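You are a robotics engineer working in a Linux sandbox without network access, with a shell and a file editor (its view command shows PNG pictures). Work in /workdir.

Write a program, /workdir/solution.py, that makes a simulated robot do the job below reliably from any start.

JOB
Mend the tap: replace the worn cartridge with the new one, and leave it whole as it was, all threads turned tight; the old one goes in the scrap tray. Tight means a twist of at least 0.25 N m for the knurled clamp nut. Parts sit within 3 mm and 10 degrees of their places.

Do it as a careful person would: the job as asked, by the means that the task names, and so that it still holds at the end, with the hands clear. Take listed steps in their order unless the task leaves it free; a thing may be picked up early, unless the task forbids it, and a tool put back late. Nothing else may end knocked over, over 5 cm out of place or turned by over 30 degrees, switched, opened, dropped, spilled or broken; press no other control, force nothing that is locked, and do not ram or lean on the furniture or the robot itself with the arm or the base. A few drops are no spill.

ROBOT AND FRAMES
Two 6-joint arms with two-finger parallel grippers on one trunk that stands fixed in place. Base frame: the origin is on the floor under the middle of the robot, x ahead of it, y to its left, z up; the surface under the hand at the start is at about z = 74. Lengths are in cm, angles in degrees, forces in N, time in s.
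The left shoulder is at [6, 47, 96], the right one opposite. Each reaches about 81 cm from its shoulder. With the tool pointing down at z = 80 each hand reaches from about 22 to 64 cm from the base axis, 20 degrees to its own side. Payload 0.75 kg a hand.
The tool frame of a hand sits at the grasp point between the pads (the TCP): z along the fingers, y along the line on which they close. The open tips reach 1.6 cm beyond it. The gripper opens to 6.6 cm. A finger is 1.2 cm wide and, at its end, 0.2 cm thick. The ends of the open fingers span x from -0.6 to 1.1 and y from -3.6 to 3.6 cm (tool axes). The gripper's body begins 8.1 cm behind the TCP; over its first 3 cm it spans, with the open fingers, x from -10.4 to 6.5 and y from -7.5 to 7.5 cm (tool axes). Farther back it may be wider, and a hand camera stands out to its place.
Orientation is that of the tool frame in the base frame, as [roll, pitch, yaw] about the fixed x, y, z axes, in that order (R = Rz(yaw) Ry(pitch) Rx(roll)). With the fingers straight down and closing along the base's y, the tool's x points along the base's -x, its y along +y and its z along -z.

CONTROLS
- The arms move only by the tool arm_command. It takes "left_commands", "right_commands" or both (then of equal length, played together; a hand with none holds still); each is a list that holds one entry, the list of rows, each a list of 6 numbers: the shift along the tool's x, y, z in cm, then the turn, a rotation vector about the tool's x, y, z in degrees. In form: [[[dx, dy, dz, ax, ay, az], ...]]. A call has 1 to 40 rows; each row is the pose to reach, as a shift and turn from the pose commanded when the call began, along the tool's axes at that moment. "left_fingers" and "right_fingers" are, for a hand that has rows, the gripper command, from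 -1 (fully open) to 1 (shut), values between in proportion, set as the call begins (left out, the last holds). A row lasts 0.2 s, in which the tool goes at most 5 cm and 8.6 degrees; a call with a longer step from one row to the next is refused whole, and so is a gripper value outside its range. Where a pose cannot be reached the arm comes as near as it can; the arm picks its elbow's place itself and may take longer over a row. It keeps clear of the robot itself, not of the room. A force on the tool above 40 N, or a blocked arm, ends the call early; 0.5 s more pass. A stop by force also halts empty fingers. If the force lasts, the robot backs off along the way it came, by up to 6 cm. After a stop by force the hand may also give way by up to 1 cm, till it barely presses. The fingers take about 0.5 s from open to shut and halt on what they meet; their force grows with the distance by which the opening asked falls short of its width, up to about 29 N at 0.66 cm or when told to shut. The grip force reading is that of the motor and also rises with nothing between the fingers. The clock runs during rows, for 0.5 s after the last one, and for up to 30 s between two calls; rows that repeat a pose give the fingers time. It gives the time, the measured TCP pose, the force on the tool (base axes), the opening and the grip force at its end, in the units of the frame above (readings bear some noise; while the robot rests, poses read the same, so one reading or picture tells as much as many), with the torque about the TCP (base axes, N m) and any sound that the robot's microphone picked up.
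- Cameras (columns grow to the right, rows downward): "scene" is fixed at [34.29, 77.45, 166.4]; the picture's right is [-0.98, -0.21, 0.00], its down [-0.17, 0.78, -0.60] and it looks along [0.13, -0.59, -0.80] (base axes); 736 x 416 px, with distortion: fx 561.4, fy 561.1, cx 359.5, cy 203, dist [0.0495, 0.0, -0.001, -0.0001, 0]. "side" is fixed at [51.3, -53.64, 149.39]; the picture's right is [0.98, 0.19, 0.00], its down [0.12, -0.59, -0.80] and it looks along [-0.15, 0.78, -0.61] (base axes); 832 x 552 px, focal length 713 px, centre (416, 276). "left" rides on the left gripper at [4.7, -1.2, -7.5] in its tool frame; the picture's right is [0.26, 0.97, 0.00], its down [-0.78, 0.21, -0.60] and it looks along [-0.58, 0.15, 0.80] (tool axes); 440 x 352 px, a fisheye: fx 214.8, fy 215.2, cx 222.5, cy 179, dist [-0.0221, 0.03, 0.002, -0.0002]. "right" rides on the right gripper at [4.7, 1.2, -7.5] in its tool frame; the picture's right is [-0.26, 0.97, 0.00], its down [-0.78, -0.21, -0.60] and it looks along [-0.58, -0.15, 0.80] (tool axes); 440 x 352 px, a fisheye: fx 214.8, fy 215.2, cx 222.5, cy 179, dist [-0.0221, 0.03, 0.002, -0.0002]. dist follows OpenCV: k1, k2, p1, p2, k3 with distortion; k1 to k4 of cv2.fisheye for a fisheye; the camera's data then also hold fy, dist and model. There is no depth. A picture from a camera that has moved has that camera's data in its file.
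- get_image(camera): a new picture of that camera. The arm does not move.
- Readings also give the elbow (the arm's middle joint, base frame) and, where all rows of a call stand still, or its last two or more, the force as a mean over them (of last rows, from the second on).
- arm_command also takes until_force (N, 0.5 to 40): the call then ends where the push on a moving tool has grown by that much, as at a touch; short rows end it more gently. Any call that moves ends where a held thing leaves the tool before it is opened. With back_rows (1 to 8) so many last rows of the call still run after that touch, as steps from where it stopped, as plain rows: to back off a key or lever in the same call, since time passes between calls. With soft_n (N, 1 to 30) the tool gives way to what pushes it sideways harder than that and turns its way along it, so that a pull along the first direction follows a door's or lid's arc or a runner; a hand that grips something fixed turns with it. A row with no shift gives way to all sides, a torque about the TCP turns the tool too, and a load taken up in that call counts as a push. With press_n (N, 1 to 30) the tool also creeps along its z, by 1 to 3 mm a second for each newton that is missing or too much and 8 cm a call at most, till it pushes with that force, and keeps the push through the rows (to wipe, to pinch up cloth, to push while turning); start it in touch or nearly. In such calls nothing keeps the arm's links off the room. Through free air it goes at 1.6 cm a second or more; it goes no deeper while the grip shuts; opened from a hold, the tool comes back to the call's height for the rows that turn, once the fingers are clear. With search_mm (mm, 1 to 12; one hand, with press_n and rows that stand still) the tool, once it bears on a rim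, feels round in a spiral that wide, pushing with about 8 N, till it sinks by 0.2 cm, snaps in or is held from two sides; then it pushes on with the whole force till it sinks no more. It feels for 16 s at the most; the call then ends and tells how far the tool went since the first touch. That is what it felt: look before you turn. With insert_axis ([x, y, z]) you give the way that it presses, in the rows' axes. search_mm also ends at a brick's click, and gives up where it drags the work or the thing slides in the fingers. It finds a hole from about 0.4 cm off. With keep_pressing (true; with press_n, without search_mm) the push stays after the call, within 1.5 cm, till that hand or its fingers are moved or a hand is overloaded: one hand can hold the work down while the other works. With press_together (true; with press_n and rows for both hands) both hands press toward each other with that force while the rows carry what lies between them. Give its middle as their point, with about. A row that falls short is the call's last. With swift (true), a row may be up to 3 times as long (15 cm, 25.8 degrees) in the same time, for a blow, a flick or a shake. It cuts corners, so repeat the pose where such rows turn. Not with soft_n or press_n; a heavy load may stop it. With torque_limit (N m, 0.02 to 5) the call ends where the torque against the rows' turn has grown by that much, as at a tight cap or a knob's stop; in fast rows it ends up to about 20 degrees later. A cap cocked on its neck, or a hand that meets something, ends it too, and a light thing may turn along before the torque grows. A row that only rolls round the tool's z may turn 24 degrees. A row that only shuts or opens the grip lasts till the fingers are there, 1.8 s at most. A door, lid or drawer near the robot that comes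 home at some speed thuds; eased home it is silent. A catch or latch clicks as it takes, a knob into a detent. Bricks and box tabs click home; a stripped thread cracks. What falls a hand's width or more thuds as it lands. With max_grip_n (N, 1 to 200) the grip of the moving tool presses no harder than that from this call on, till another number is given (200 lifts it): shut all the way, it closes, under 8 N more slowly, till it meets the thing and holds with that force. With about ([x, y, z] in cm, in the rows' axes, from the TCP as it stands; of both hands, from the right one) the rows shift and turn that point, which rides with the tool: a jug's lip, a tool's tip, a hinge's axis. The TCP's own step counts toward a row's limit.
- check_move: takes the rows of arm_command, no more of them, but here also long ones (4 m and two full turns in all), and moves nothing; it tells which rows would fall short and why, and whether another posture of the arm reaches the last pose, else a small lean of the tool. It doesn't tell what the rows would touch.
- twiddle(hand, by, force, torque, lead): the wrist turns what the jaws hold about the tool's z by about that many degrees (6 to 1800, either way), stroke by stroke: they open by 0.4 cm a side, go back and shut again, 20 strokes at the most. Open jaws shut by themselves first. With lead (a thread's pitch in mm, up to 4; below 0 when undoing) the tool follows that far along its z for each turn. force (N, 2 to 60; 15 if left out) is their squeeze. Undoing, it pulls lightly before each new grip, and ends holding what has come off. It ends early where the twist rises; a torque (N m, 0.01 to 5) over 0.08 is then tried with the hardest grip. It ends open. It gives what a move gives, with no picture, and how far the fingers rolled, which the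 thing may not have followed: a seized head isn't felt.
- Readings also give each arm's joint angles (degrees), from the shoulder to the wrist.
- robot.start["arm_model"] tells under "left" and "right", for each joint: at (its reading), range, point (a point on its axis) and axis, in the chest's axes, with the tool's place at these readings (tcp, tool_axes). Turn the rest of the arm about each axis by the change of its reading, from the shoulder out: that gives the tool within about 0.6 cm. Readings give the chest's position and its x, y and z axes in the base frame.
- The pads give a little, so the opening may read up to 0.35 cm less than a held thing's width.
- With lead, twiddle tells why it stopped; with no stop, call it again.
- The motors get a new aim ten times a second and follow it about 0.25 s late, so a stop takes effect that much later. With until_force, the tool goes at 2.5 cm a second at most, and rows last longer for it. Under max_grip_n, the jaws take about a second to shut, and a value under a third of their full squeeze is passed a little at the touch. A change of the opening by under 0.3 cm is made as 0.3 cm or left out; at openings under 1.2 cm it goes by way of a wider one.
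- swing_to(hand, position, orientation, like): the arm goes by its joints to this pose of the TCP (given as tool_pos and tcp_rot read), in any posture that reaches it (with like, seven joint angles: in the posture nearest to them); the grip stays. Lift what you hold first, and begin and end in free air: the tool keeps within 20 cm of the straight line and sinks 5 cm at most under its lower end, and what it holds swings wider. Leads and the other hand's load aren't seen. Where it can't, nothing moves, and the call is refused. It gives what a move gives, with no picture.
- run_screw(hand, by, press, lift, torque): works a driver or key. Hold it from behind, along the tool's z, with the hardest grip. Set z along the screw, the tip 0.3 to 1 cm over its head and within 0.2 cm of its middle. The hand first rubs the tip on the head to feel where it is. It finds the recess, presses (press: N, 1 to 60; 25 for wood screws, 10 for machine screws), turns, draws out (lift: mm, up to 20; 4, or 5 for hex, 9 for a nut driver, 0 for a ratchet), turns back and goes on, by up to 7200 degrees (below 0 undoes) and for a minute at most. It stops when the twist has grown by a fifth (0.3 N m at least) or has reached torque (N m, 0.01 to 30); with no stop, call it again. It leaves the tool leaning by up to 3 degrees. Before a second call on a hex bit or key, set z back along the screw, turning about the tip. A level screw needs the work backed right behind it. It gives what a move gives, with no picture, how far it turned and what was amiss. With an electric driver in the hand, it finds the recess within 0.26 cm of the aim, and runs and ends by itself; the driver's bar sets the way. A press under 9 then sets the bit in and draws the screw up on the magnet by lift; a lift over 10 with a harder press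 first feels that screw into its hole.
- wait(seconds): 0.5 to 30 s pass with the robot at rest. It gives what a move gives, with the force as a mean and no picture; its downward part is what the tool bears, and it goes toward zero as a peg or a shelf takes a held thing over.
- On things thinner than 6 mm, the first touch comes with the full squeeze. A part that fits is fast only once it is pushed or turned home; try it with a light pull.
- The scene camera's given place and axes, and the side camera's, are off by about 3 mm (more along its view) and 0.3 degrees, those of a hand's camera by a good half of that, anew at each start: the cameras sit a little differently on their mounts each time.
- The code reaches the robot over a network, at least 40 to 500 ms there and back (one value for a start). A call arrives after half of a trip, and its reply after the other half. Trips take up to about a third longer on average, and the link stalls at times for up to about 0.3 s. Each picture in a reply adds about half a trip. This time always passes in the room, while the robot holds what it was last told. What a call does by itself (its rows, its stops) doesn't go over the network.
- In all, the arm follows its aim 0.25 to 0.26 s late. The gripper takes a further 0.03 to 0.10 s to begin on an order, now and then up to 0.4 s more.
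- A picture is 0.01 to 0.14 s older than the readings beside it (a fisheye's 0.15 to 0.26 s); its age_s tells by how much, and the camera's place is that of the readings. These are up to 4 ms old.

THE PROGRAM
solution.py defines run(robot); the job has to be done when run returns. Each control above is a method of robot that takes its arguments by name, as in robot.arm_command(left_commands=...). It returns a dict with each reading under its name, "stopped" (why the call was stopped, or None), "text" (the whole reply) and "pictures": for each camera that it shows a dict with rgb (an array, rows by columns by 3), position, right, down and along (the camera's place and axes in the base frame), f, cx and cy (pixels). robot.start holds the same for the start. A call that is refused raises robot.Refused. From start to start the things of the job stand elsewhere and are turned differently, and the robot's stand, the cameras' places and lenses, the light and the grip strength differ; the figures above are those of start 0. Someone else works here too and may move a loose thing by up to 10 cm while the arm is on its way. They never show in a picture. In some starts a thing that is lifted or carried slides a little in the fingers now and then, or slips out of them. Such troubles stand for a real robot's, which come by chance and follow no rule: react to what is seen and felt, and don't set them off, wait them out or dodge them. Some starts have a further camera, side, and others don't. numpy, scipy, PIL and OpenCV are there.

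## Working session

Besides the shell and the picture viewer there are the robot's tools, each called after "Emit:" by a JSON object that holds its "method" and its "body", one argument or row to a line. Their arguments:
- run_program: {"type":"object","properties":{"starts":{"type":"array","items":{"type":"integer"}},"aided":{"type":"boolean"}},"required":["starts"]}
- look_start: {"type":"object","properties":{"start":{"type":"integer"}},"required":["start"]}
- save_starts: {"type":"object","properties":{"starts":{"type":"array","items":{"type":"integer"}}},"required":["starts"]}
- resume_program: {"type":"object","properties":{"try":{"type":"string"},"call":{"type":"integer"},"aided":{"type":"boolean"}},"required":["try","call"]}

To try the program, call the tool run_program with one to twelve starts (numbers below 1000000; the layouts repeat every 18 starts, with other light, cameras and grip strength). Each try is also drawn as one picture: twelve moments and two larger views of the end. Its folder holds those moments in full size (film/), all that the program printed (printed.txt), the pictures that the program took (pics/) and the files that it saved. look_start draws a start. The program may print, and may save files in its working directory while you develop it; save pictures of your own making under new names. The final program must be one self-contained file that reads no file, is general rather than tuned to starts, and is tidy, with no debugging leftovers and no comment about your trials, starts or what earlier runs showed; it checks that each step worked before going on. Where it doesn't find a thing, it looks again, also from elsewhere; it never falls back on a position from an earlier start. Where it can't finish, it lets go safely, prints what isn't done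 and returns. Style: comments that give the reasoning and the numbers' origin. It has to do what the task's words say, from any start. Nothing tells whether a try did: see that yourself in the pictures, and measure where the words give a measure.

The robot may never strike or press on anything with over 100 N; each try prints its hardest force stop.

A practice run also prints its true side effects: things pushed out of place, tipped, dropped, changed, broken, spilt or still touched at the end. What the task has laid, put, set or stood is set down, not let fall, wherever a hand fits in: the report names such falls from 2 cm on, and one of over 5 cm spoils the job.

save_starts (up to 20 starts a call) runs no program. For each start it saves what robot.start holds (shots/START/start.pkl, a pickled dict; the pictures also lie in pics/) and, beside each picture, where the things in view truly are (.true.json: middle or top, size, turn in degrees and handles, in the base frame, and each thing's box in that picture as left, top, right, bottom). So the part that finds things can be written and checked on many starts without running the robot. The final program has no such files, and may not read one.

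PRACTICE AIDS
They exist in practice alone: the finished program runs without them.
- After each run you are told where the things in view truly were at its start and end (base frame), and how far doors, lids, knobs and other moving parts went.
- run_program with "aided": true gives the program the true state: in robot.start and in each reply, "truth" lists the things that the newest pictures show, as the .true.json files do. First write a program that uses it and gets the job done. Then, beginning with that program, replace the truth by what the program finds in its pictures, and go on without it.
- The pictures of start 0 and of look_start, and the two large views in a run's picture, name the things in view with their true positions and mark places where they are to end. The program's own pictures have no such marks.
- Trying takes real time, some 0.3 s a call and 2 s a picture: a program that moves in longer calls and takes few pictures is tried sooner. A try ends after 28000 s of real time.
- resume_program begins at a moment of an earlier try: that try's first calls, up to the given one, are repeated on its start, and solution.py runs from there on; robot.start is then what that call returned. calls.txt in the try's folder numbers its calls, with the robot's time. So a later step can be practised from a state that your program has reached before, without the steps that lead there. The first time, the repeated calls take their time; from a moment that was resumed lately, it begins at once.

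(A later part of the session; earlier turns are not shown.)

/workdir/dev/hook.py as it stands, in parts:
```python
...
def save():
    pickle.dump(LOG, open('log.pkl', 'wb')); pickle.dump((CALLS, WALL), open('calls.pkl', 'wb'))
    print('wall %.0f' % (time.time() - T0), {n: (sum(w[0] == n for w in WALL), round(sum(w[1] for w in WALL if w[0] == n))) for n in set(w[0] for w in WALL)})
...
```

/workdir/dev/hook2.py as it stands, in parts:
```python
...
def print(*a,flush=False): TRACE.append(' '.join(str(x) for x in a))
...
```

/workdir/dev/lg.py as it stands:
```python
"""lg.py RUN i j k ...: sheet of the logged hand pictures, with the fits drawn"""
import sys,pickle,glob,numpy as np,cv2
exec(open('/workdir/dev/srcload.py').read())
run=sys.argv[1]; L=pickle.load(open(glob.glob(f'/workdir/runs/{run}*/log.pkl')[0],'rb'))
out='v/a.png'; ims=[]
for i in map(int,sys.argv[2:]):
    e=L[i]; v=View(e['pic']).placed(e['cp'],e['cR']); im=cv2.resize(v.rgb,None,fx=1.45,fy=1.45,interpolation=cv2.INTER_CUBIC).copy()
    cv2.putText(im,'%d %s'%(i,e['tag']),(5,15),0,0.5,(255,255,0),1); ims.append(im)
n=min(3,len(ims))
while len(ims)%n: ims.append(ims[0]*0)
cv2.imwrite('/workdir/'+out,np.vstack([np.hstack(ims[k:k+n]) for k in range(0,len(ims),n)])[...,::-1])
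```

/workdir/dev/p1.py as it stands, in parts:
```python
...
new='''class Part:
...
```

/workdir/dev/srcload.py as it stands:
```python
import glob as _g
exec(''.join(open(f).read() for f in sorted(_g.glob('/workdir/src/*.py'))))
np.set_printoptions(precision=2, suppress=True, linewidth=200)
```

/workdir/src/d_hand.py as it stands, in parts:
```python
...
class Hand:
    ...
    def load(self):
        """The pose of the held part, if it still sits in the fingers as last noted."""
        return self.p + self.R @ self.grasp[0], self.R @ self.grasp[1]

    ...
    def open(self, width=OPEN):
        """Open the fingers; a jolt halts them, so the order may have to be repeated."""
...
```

```bash
cd /workdir && cat dev/cq.py; python3 dev/cq.py 044_start6 102 118; python3 - <<'EOF'
import pickle
C,W=pickle.load(open('/workdir/runs/044_start6/calls.pkl','rb'))
for c in C:
    if c['n'] in (114,115): print(c['text'])
EOF
sed -n '100,119p' runs/044_start6/calls.txt | cut -c1-220
```

```text
import sys,pickle,glob,numpy as np
from scipy.spatial.transform import Rotation
np.set_printoptions(precision=1, suppress=True, linewidth=220)
run=sorted(glob.glob('/workdir/runs/'+sys.argv[1]+'*'))[-1]
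C,W=pickle.load(open(run+'/calls.pkl','rb')); a,b=int(sys.argv[2]),int(sys.argv[3])
for c in C:
    if a<=c['n']<=b:
        print(c['n'],c['side'][0],'r',c['rows'],'p',c['p'],'z',c['R'][:,2].round(2),'q',np.array(c['q'])[[0,1,3,4,5,6]].round(),[l[:230] for l in c['text'].split('\n') if not l.startswith(('left_','right_','chest','time','stops so','get_','pic'))][:2])
102 l r 2 p [48.2 25.5 96.2] z [-0.1  0.  -1. ] q [ 27.  27.  70.   0.  86. 160.] ["left joints allow a turn about the tool's z of: [330.0, -10.0]"]
103 l r 15 p [49.  25.2 95.6] z [-0. -0. -1.] q [27. 26. 73.  0. 81. 93.] ["left joints allow a turn about the tool's z of: [260.0, -80.0]"]
104 l r 4 p [48.9 25.3 93.2] z [ 0. -0. -1.] q [27. 26. 78.  0. 75. 93.] ["left joints allow a turn about the tool's z of: [260.0, -80.0]"]
106 l r 14 p [49.  25.2 93. ] z [ 0. -0. -1.] q [  27.   26.   78.    0.   75. -160.] ["left joints allow a turn about the tool's z of: [10.0, -330.0]"]
108 l r 2 p [49.  25.1 92.5] z [ 0. -0. -1.] q [  27.   27.   78.    0.   74. -156.] ["left joints allow a turn about the tool's z of: [10.0, -330.0]"]
109 l r 2 p [49.  25.  91.4] z [ 0. -0. -1.] q [  27.   28.   79.    1.   73. -156.] ["left joints allow a turn about the tool's z of: [10.0, -330.0]"]
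110 l r 2 p [49.  24.9 90.4] z [ 0. -0. -1.] q [  27.   28.   80.    0.   71. -156.] ["left joints allow a turn about the tool's z of: [10.0, -330.0]"]
111 l r 2 p [49.  25.  89.4] z [ 0. -0. -1.] q [  27.   29.   80.    0.   70. -156.] ["left joints allow a turn about the tool's z of: [10.0, -330.0]"]
112 l r 2 p [49.  24.9 88.7] z [ 0. -0. -1.] q [  27.   30.   81.    0.   69. -157.] ["left joints allow a turn about the tool's z of: [10.0, -330.0]"]
113 l r 2 p [49.1 25.1 88.4] z [ 0. -0. -1.] q [  27.   30.   81.   -0.   69. -156.] ["left joints allow a turn about the tool's z of: [10.0, -330.0]"]
114 l r 2 p [49.  24.9 88.3] z [ 0. -0. -1.] q [  27.   30.   81.   -0.   68. -156.] ["left joints allow a turn about the tool's z of: [10.0, -330.0]"]
115 l r 17 p [50.2 28.4 88.2] z [ 0.  0. -1.] q [ 23.  30.  82.  -1.  68. -20.] ["left joints allow a turn about the tool's z of: [150.0, -190.0]", 'stopped in row 7 (left hand): the held thing left the tool; the commanded pose is now the measured one']
116 l r 2 p [51.3 31.1 88.4] z [ 0.  0. -1.] q [ 20.  30.  82.  -2.  69. -21.] ["left joints allow a turn about the tool's z of: [150.0, -190.0]"]
117 l r 8 p [51.7 30.8 88.5] z [ 0.  0. -1.] q [  20.   30.   81.   -2.   68. -155.] ["left joints allow a turn about the tool's z of: [10.0, -330.0]"]
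118 l r 2 p [50.4 28.5 88.3] z [ 0.  0. -1.] q [  23.   30.   82.   -2.   68. -157.] ["left joints allow a turn about the tool's z of: [10.0, -330.0]"]
time_s: 246.8
left_tool_pos: [49.0, 24.93, 88.33]
left_tcp_rot: [179.8, -0.6, -3.5]
left_contact_force: [0.1, 0.8, 5.7]
left_mean force: [0.67, -0.49, 5.79]
left_moment: [-0.25, -0.08, -0.07]
left_width: 4.9
left_grasp_force: 32.6
left_joint angles: [27.2, 29.9, 0.0, 81.1, -0.1, 68.4, -156.4]
left_elbow: [23.9, 37.8, 118.99]
right_tool_pos: [27.83, -49.21, 103.88]
right_tcp_rot: [179.9, 0.0, -180.0]
right_contact_force: [0.7, 0.0, -0.8]
right_mean force: [-0.09, -0.03, -0.08]
right_moment: [-0.04, 0.01, -0.01]
right_width: 6.59
right_grasp_force: 0.1
right_joint angles: [-5.9, -26.4, 0.0, 119.6, 0.1, 86.8, -5.9]
right_elbow: [-2.0, -46.19, 125.5]
left joints allow a turn about the tool's z of: [10.0, -330.0]
chest position: [0.0, 0.01, 96.01]
chest axes: [[1.0, 0.0, 0.0001], [0.0, 1.0, 0.0], [-0.0001, 0.0, 1.0]]
time_s: 249.5
left_tool_pos: [50.23, 28.43, 88.21]
left_tcp_rot: [178.8, -0.3, 136.0]
left_contact_force: [-1.5, 0.7, -0.6]
left_moment: [-0.01, -0.16, -0.02]
left_width: 0.0
left_grasp_force: 24.2
left_joint angles: [23.3, 29.6, 0.0, 81.8, -1.4, 68.5, -20.3]
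left_elbow: [24.4, 39.11, 119.11]
right_tool_pos: [27.83, -49.21, 103.88]
right_tcp_rot: [179.9, 0.0, -180.0]
right_contact_force: [0.1, 0.5, 0.7]
right_moment: [-0.05, 0.0, 0.0]
right_width: 6.59
right_grasp_force: 0.1
right_joint angles: [-5.9, -26.4, 0.0, 119.6, 0.1, 86.8, -5.9]
right_elbow: [-2.0, -46.19, 125.5]
left joints allow a turn about the tool's z of: [150.0, -190.0]
chest position: [0.01, 0.01, 96.01]
chest axes: [[1.0, 0.0, 0.0], [0.0, 1.0, 0.0], [0.0, 0.0, 1.0]]
stopped in row 7 (left hand): the held thing left the tool; the commanded pose is now the measured one
100 224.2 s arm_command
101 225.4 s arm_command
102 227.0 s arm_command
103 230.9 s arm_command
104 232.5 s arm_command
105 232.8 s get_image
106 237.1 s arm_command
107 237.6 s get_image
108 239.2 s arm_command
109 240.5 s arm_command
110 241.7 s arm_command
111 242.9 s arm_command
112 244.2 s arm_command
113 245.4 s arm_command
114 246.8 s arm_command
115 249.5 s arm_command
116 251.1 s arm_command
117 253.6 s arm_command
118 255.2 s arm_command
119 256.9 s arm_command
```

```bash
cd /workdir && for s in 2 5; do echo == $s; grep -n "" runs/044_start$s/trace.txt | sed -n '/DROP \(new\|clamp\)/,$p' | cut -c1-200 | head -30; done; echo == 4;  grep -n "" runs/044_start4/trace.txt | sed -n '/DROP shroud/,$p' | cut -c1-160 | head -70
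```

```text
== 2
82:DROP new cartridge in put_on new from [42. 12. 90.]
83:the new cartridge slipped; trying again
84:> recover new cartridge n 207 t 427 wall 414
85:> retrieve new cartridge n 209 t 429 wall 416
86:> seek new cartridge n 209 t 429 wall 416
87:    fit 30 new cart q 0.46 [40.93 22.45 74.02] d [-3.5   4.7   0.02] tilt 0.2 yaw 0.0 T [40.2, 23.2] y34 t90 z73.7
88:    lying 30 new cart q 0.75 [40.11 23.7  75.92] head 125 T [40.2, 23.2] y34 t90 z73.7
89:    fit 31 new cart q 0.43 [40.45 23.15 74.  ] d [ 0.01 -0.08 -0.  ] tilt 0.7 yaw -0.0 T [40.2, 23.2] y34 t90 z73.7
90:    lying 31 new cart q 0.87 [40.13 23.7  75.75] head 124 T [40.2, 23.2] y34 t90 z73.7
91:FOUND new cartridge [40.4 23.2 75.7] lies T [40.2, 23.2] y34 t90 z73.7
92:> stand_up new cartridge n 216 t 445 wall 429
93:> take_lying new cartridge n 219 t 453 wall 435
94:    lying 32 new cart q 0.81 [40.1  23.81 75.76] head 124 T [40.2, 23.2] y34 t90 z73.7
95:    lying 33 new cart q 0.77 [40.13 23.7  75.71] head 124 T [40.2, 23.2] y34 t90 z73.7
96:something was in the way to the new cartridge; trying again
97:> recover new cartridge n 246 t 490 wall 462
98:> retrieve new cartridge n 248 t 493 wall 463
99:> seek new cartridge n 248 t 493 wall 463
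100:    fit 34 new cart q 0.43 [40.22 23.44 74.  ] d [-0.23  0.21 -0.  ] tilt 0.6 yaw -0.0 T [40.2, 23.2] y34 t90 z73.7
101:    lying 34 new cart q 0.86 [40.13 23.68 75.73] head 125 T [40.2, 23.2] y34 t90 z73.7
102:FOUND new cartridge [40.5 23.2 75.7] lies T [40.2, 23.2] y34 t90 z73.7
103:> stand_up new cartridge n 252 t 500 wall 470
104:> take_lying new cartridge n 255 t 509 wall 477
105:    lying 35 new cart q 0.78 [40.14 23.78 75.71] head 124 T [40.2, 23.2] y34 t90 z73.7
106:    lying 36 new cart q 0.79 [40.15 23.68 75.7 ] head 124 T [40.2, 23.2] y34 t90 z73.7
107:something was in the way to the new cartridge; trying again
108:> recover new cartridge n 282 t 545 wall 501
109:> retrieve new cartridge n 284 t 548 wall 503
110:> seek new cartridge n 284 t 548 wall 503
111:    fit 37 new cart q 0.48 [40.18 23.49 74.01] d [-0.29  0.29  0.01] tilt 0.5 yaw -0.0 T [40.2, 23.2] y34 t90 z73.7
== 5
146:DROP clamp nut in put_on clamp from [31. 30. 89.]
147:the clamp nut slipped; trying again
148:> recover clamp nut n 321 t 619 wall 584
149:> retrieve clamp nut n 323 t 621 wall 585
150:> seek clamp nut n 323 t 621 wall 585
151:    fit 48 clamp nu q 0.00 [37.28 28.64 74.01] d [ 6.02 -1.55  0.01] tilt 0.1 yaw -0.0 T [20.5, 35.2] y-162 t180 z74.0
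152:    fit 48 clamp nu-INV q 0.00 [34.61 32.72 74.  ] d [3.35 2.52 0.  ] tilt 0.2 yaw -0.0 T [20.5, 35.2] y-162 t180 z74.0
153:    lying 48 clamp nu q 0.00 [33.55 23.59 76.48] head -144 T [20.5, 35.2] y-162 t180 z74.0
154:    changes [(20, 35), (36, 42), (44, 30), (51, 21), (59, -5), (61, 30)]
155:    fit 49 clamp nu q 0.63 [20.94 35.16 74.01] d [0.94 0.16 0.01] tilt 0.1 yaw -0.0 T [20.5, 35.2] y-162 t180 z74.0
156:    fit 49 clamp nu-INV q 0.64 [20.91 35.15 74.02] d [0.91 0.15 0.02] tilt 0.1 yaw -0.0 T [20.5, 35.2] y-162 t180 z74.0
157:    lying 49 clamp nu q 0.00 [21.48 28.28 76.47] head -151 T [20.5, 35.2] y-162 t180 z74.0
158:    fit 50 clamp nu q 0.00 [50.07 19.62 74.  ] d [-0.93 -1.88  0.  ] tilt 0.1 yaw 0.0 T [20.5, 35.2] y-162 t180 z74.0
159:    fit 50 clamp nu-INV q 0.00 [55.07 20.09 73.99] d [ 4.07 -1.41 -0.01] tilt 0.2 yaw 0.0 T [20.5, 35.2] y-162 t180 z74.0
160:    lying 50 clamp nu q 0.00 [45.06 15.36 76.42] head -178 T [20.5, 35.2] y-162 t180 z74.0
161:    fit 51 clamp nu q 0.00 [57.98 -4.19 74.01] d [-1.52  1.31  0.01] tilt 0.1 yaw -0.0 T [20.5, 35.2] y-162 t180 z74.0
162:    fit 51 clamp nu-INV q 0.00 [59.3  -3.74 74.  ] d [-0.2   1.76 -0.  ] tilt 0.1 yaw 0.0 T [20.5, 35.2] y-162 t180 z74.0
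163:    lying 51 clamp nu q 0.00 [61.75  1.14 76.45] head 143 T [20.5, 35.2] y-162 t180 z74.0
164:    fit 52 clamp nu q 0.00 [66.45 33.67 73.99] d [ 4.95  3.17 -0.01] tilt 0.1 yaw -0.0 T [20.5, 35.2] y-162 t180 z74.0
165:    fit 52 clamp nu-INV q 0.00 [66.08 33.6  74.02] d [4.58 3.1  0.02] tilt 0.2 yaw -0.0 T [20.5, 35.2] y-162 t180 z74.0
166:    lying 52 clamp nu q 0.00 [67.74 28.45 76.34] head 89 T [20.5, 35.2] y-162 t180 z74.0
167:    fit 53 clamp nu q 0.00 [41.06 32.53 74.  ] d [6.46 4.55 0.  ] tilt 0.0 yaw -0.0 T [20.5, 35.2] y-162 t180 z74.0
168:    fit 53 clamp nu-INV q 0.00 [41.89 31.97 73.99] d [ 7.29  3.99 -0.01] tilt 0.2 yaw 0.0 T [20.5, 35.2] y-162 t180 z74.0
169:    lying 53 clamp nu q 0.00 [38.13 17.64 76.47] head -144 T [20.5, 35.2] y-162 t180 z74.0
170:    fit 54 clamp nu q 0.00 [43.45 21.16 74.01] d [9.64 8.05 0.01] tilt 0.1 yaw 0.0 T [20.5, 35.2] y-162 t180 z74.0
171:    fit 54 clamp nu-INV q 0.00 [44.91 21.48 74.  ] d [11.11  8.38 -0.  ] tilt 0.1 yaw 0.0 T [20.5, 35.2] y-162 t180 z74.0
172:    lying 54 clamp nu q 0.00 [33.73  2.37 76.43] head 17 T [20.5, 35.2] y-162 t180 z74.0
173:    fit 55 clamp nu q 0.00 [36.77 39.88 74.  ] d [ 1.52 -3.88  0.  ] tilt 0.1 yaw 0.0 T [20.5, 35.2] y-162 t180 z74.0
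174:    fit 55 clamp nu-INV q 0.00 [37.46 39.67 74.  ] d [ 2.21 -4.08 -0.  ] tilt 0.0 yaw 0.0 T [20.5, 35.2] y-162 t180 z74.0
175:    lying 55 clamp nu q 0.00 [44.43 34.03 76.42] head 65 T [20.5, 35.2] y-162 t180 z74.0
== 4
18:DROP shroud in stand_aside shroud from [48. 17. 94.]
19:the shroud slipped; trying again
20:> recover shroud n 56 t 110 wall 126
21:> retrieve shroud n 58 t 113 wall 128
22:> seek shroud n 58 t 113 wall 128
23:    fit 10 shroud q 0.00 [48.69 19.66 74.01] d [ 2.3  -3.41  0.01] tilt 0.0 yaw 0.0 T [36.9, 37.1] y152 t90 z73.0
24:    fit 10 shroud-INV q 0.00 [52.06 19.61 74.01] d [ 5.68 -3.46  0.01] tilt 0.1 yaw -0.0 T [36.9, 37.1] y152 t90 z73.0
25:    lying 10 shroud q 0.45 [44.35 16.92 76.72] head -179 T [36.9, 37.1] y152 t90 z73.0
26:    fit 11 shroud q 0.00 [45.41 17.79 74.  ] d [0.77 0.87 0.  ] tilt 0.0 yaw 0.0 T [36.9, 37.1] y152 t90 z73.0
27:    fit 11 shroud-INV q 0.00 [45.69 19.43 74.01] d [1.05 2.5  0.01] tilt 0.1 yaw 0.0 T [36.9, 37.1] y152 t90 z73.0
28:    lying 11 shroud q 0.00 [43.11 14.91 76.85] head -5 T [36.9, 37.1] y152 t90 z73.0
29:    changes [(51, 8), (38, 11), (41, 31), (23, 2), (41, 21), (55, 29), (64, 2)]
30:    fit 12 shroud q 0.28 [57.55  8.6  74.01] d [6.05 0.1  0.01] tilt 0.2 yaw -0.0 T [36.9, 37.1] y152 t90 z73.0
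31:    fit 12 shroud-INV q 0.43 [56.47 14.26 74.  ] d [4.97 5.76 0.  ] tilt 0.3 yaw 0.0 T [36.9, 37.1] y152 t90 z73.0
32:    lying 12 shroud q 0.53 [44.73 11.84 76.65] head 174 T [36.9, 37.1] y152 t90 z73.0
33:    fit 13 shroud q 0.00 [47.13  9.61 74.01] d [ 2.11 -2.19  0.01] tilt 0.1 yaw -0.0 T [36.9, 37.1] y152 t90 z73.0
34:    fit 13 shroud-INV q 0.00 [45.45  9.67 74.01] d [ 0.43 -2.14  0.01] tilt 0.1 yaw 0.0 T [36.9, 37.1] y152 t90 z73.0
35:    lying 13 shroud q 0.00 [44.88  9.79 76.78] head -3 T [36.9, 37.1] y152 t90 z73.0
36:    fit 14 shroud q 0.23 [38.84 12.66 74.  ] d [ 0.84  1.16 -0.  ] tilt 0.0 yaw -0.0 T [36.9, 37.1] y152 t90 z73.0
37:    fit 14 shroud-INV q 0.26 [40.14  6.09 74.01] d [ 2.14 -5.41  0.01] tilt 0.1 yaw -0.0 T [36.9, 37.1] y152 t90 z73.0
38:    lying 14 shroud q 0.43 [38.96  5.34 76.76] head -157 T [36.9, 37.1] y152 t90 z73.0
39:    fit 15 shroud q 0.26 [40.7   3.11 74.  ] d [ 1.47 -2.34 -0.  ] tilt 0.1 yaw 0.0 T [36.9, 37.1] y152 t90 z73.0
40:    fit 15 shroud-INV q 0.29 [40.49  3.1  74.01] d [ 1.26 -2.35  0.01] tilt 0.1 yaw 0.0 T [36.9, 37.1] y152 t90 z73.0
41:    lying 15 shroud q 0.41 [37.17  6.57 76.75] head -2 T [36.9, 37.1] y152 t90 z73.0
42:    fit 16 shroud q 0.21 [39.38  5.32 74.02] d [ 2.51 -1.26  0.02] tilt 0.1 yaw 0.0 T [36.9, 37.1] y152 t90 z73.0
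43:    fit 16 shroud-INV q 0.16 [37.32  7.64 74.  ] d [ 0.44  1.07 -0.  ] tilt 0.1 yaw -0.0 T [36.9, 37.1] y152 t90 z73.0
44:    lying 16 shroud q 0.29 [37.19  8.43 76.74] head -1 T [36.9, 37.1] y152 t90 z73.0
45:    fit 17 shroud q 0.13 [24.91  4.75 74.  ] d [ 1.41  2.75 -0.  ] tilt 0.0 yaw 0.0 T [36.9, 37.1] y152 t90 z73.0
46:    fit 17 shroud-INV q 0.18 [20.27  1.05 74.  ] d [-3.23 -0.95 -0.  ] tilt 0.0 yaw 0.0 T [36.9, 37.1] y152 t90 z73.0
47:    lying 17 shroud q 0.42 [20.73  5.38 76.67] head -175 T [36.9, 37.1] y152 t90 z73.0
48:    fit 18 shroud q 0.25 [21.38  6.29 74.  ] d [ 0.35  0.88 -0.  ] tilt 0.0 yaw -0.0 T [36.9, 37.1] y152 t90 z73.0
49:    fit 18 shroud-INV q 0.24 [20.01  3.12 74.  ] d [-1.02 -2.29  0.  ] tilt 0.1 yaw -0.0 T [36.9, 37.1] y152 t90 z73.0
50:    lying 18 shroud q 0.61 [18.27  8.13 76.75] head -173 T [36.9, 37.1] y152 t90 z73.0
51:    fit 19 shroud q 0.00 [18.56  8.17 74.  ] d [-0.  0. -0.] tilt 0.0 yaw 0.0 T [36.9, 37.1] y152 t90 z73.0
52:    fit 19 shroud-INV q 0.00 [18.56  8.17 74.  ] d [-0.    0.01 -0.  ] tilt 0.0 yaw 0.0 T [36.9, 37.1] y152 t90 z73.0
53:    lying 19 shroud q 0.05 [22.34  5.36 76.86] head -15 T [36.9, 37.1] y152 t90 z73.0
54:    fit 20 shroud q 0.21 [39.32 16.64 73.99] d [-1.68 -4.86 -0.01] tilt 0.1 yaw 0.0 T [36.9, 37.1] y152 t90 z73.0
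55:    fit 20 shroud-INV q 0.00 [46.36 19.42 74.  ] d [ 5.36 -2.08  0.  ] tilt 0.2 yaw -0.0 T [36.9, 37.1] y152 t90 z73.0
56:    lying 20 shroud q 0.36 [43.97 18.15 76.72] head 177 T [36.9, 37.1] y152 t90 z73.0
57:    fit 21 shroud q 0.45 [40.87 31.63 74.  ] d [-8.95 10.6  -0.  ] tilt 0.0 yaw -0.0 T [36.9, 37.1] y152 t90 z73.0
58:    fit 21 shroud-INV q 0.40 [41.01 31.48 74.  ] d [-8.82 10.44  0.  ] tilt 0.1 yaw 0.0 T [36.9, 37.1] y152 t90 z73.0
59:    lying 21 shroud q 0.70 [44.47 18.25 76.82] head 178 T [36.9, 37.1] y152 t90 z73.0
60:    fit 22 shroud q 0.00 [49.11 20.96 74.01] d [2.79 2.78 0.01] tilt 0.1 yaw 0.0 T [36.9, 37.1] y152 t90 z73.0
61:    fit 22 shroud-INV q 0.34 [48.09 23.1  74.  ] d [1.77 4.93 0.  ] tilt 0.2 yaw 0.0 T [36.9, 37.1] y152 t90 z73.0
62:    lying 22 shroud q 0.00 [48.85 12.29 76.74] head -142 T [36.9, 37.1] y152 t90 z73.0
63:    fit 23 shroud q 0.43 [39.79 -2.93 74.  ] d [-9.52 -9.27  0.  ] tilt 0.1 yaw 0.0 T [36.9, 37.1] y152 t90 z73.0
64:    fit 23 shroud-INV q 0.42 [39.74 -2.57 74.  ] d [-9.56 -8.91  0.  ] tilt 0.2 yaw -0.0 T [36.9, 37.1] y152 t90 z73.0
65:    lying 23 shroud q 0.53 [44.46 17.18 76.81] head 179 T [36.9, 37.1] y152 t90 z73.0
66:    fit 24 shroud q 0.37 [41.01 32.12 73.99] d [-9.26 -3.99 -0.01] tilt 0.1 yaw -0.0 T [36.9, 37.1] y152 t90 z73.0
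67:    fit 24 shroud-INV q 0.35 [41.05 31.38 74.  ] d [-9.22 -4.73  0.  ] tilt 0.1 yaw 0.0 T [36.9, 37.1] y152 t90 z73.0
68:    lying 24 shroud q 0.41 [61.34 25.53 76.76] head -124 T [36.9, 37.1] y152 t90 z73.0
69:    fit 25 shroud q 0.43 [39.83 30.57 74.  ] d [ 2.38 10.07 -0.  ] tilt 0.0 yaw -0.0 T [36.9, 37.1] y152 t90 z73.0
70:    fit 25 shroud-INV q 0.42 [48.17 23.31 74.01] d [10.73  2.82  0.01] tilt 0.2 yaw 0.0 T [36.9, 37.1] y152 t90 z73.0
71:    lying 25 shroud q 0.00 [39.68  9.16 76.67] head -152 T [36.9, 37.1] y152 t90 z73.0
72:    fit 26 shroud q 0.00 [52.79 20.89 74.  ] d [-7.64 -1.24  0.  ] tilt 0.0 yaw 0.0 T [36.9, 37.1] y152 t90 z73.0
73:    fit 26 shroud-INV q 0.00 [52.17 20.08 74.  ] d [-8.26 -2.06  0.  ] tilt 0.0 yaw 0.0 T [36.9, 37.1] y152 t90 z73.0
74:    lying 26 shroud q 0.00 [56.08 18.23 76.77] head 173 T [36.9, 37.1] y152 t90 z73.0
75:    fit 27 shroud q 0.47 [38.72 -1.94 74.  ] d [ 1.93 -7.81  0.  ] tilt 0.0 yaw -0.0 T [36.9, 37.1] y152 t90 z73.0
76:    fit 27 shroud-INV q 0.40 [39.39 -2.14 74.  ] d [ 2.61 -8.    0.  ] tilt 0.0 yaw 0.0 T [36.9, 37.1] y152 t90 z73.0
77:    lying 27 shroud q 0.57 [35.62 -4.09 76.72] head -156 T [36.9, 37.1] y152 t90 z73.0
78:    fit 28 shroud q 0.44 [39.31 32.58 73.99] d [ 1.15 -3.17 -0.01] tilt 0.1 yaw 0.0 T [36.9, 37.1] y152 t90 z73.0
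79:    fit 28 shroud-INV q 0.41 [39.91 31.12 74.  ] d [ 1.75 -4.63 -0.  ] tilt 0.1 yaw 0.0 T [36.9, 37.1] y152 t90 z73.0
80:    lying 28 shroud q 0.59 [44.24 27.93 76.79] head -129 T [36.9, 37.1] y152 t90 z73.0
81:    fit 29 shroud q 0.00 [50.6  13.53 74.  ] d [-3.94  1.68 -0.  ] tilt 0.0 yaw 0.0 T [36.9, 37.1] y152 t90 z73.0
82:    fit 29 shroud-INV q 0.00 [51.02 13.53 74.01] d [-3.51  1.67  0.01] tilt 0.1 yaw 0.0 T [36.9, 37.1] y152 t90 z73.0
83:    lying 29 shroud q 0.57 [64.61 12.34 76.67] head 92 T [36.9, 37.1] y152 t90 z73.0
84:    fit 30 shroud q 0.46 [69.34 29.9  74.  ] d [ 7.02 -6.43 -0.  ] tilt 0.1 yaw 0.0 T [36.9, 37.1] y152 t90 z73.0
85:    fit 30 shroud-INV q 0.41 [70.3  29.59 74.  ] d [ 7.99 -6.74 -0.  ] tilt 0.1 yaw -0.0 T [36.9, 37.1] y152 t90 z73.0
86:    lying 30 shroud q 0.43 [68.27 29.52 76.77] head -121 T [36.9, 37.1] y152 t90 z73.0
87:FOUND shroud [46.4 23.1 75.6] upright T [36.9, 37.1] y152 t90 z73.0
```

```bash
cd /workdir && ls runs/044_start4/pics | grep scene; python3 - <<'EOF'
from PIL import Image
import glob
ims=[]
for s in (4,2,5):
    fs=sorted(glob.glob(f'/workdir/runs/044_start{s}/pics/*scene.png')); print(fs)
    ims.append(Image.open(fs[-1]).convert('RGB'))
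ims.append(Image.open(sorted(glob.glob('/workdir/runs/044_start4/pics/*scene.png'))[0]).convert('RGB'))
W=Image.new('RGB',(1800,1100))
for i,im in enumerate(ims): W.paste(im.resize((900,int(900*im.height/im.width))),(900*(i%2),550*(i//2)))
W.save('/workdir/v/b.png')
EOF
python3 dev/lg.py 044_start4 10 21 28
```

```text
000_scene.json
000_scene.png
004_scene.json
004_scene.png
087_scene.json
087_scene.png
['/workdir/runs/044_start4/pics/000_scene.png', '/workdir/runs/044_start4/pics/004_scene.png', '/workdir/runs/044_start4/pics/087_scene.png']
['/workdir/runs/044_start2/pics/000_scene.png', '/workdir/runs/044_start2/pics/004_scene.png', '/workdir/runs/044_start2/pics/259_scene.png', '/workdir/runs/044_start2/pics/297_scene.png', '/workdir/runs/044_start2/pics/334_scene.png', '/workdir/runs/044_start2/pics/371_scene.png', '/workdir/runs/044_start2/pics/408_scene.png', '/workdir/runs/044_start2/pics/445_scene.png', '/workdir/runs/044_start2/pics/482_scene.png']
['/workdir/runs/044_start5/pics/000_scene.png', '/workdir/runs/044_start5/pics/005_scene.png', '/workdir/runs/044_start5/pics/375_scene.png']
```

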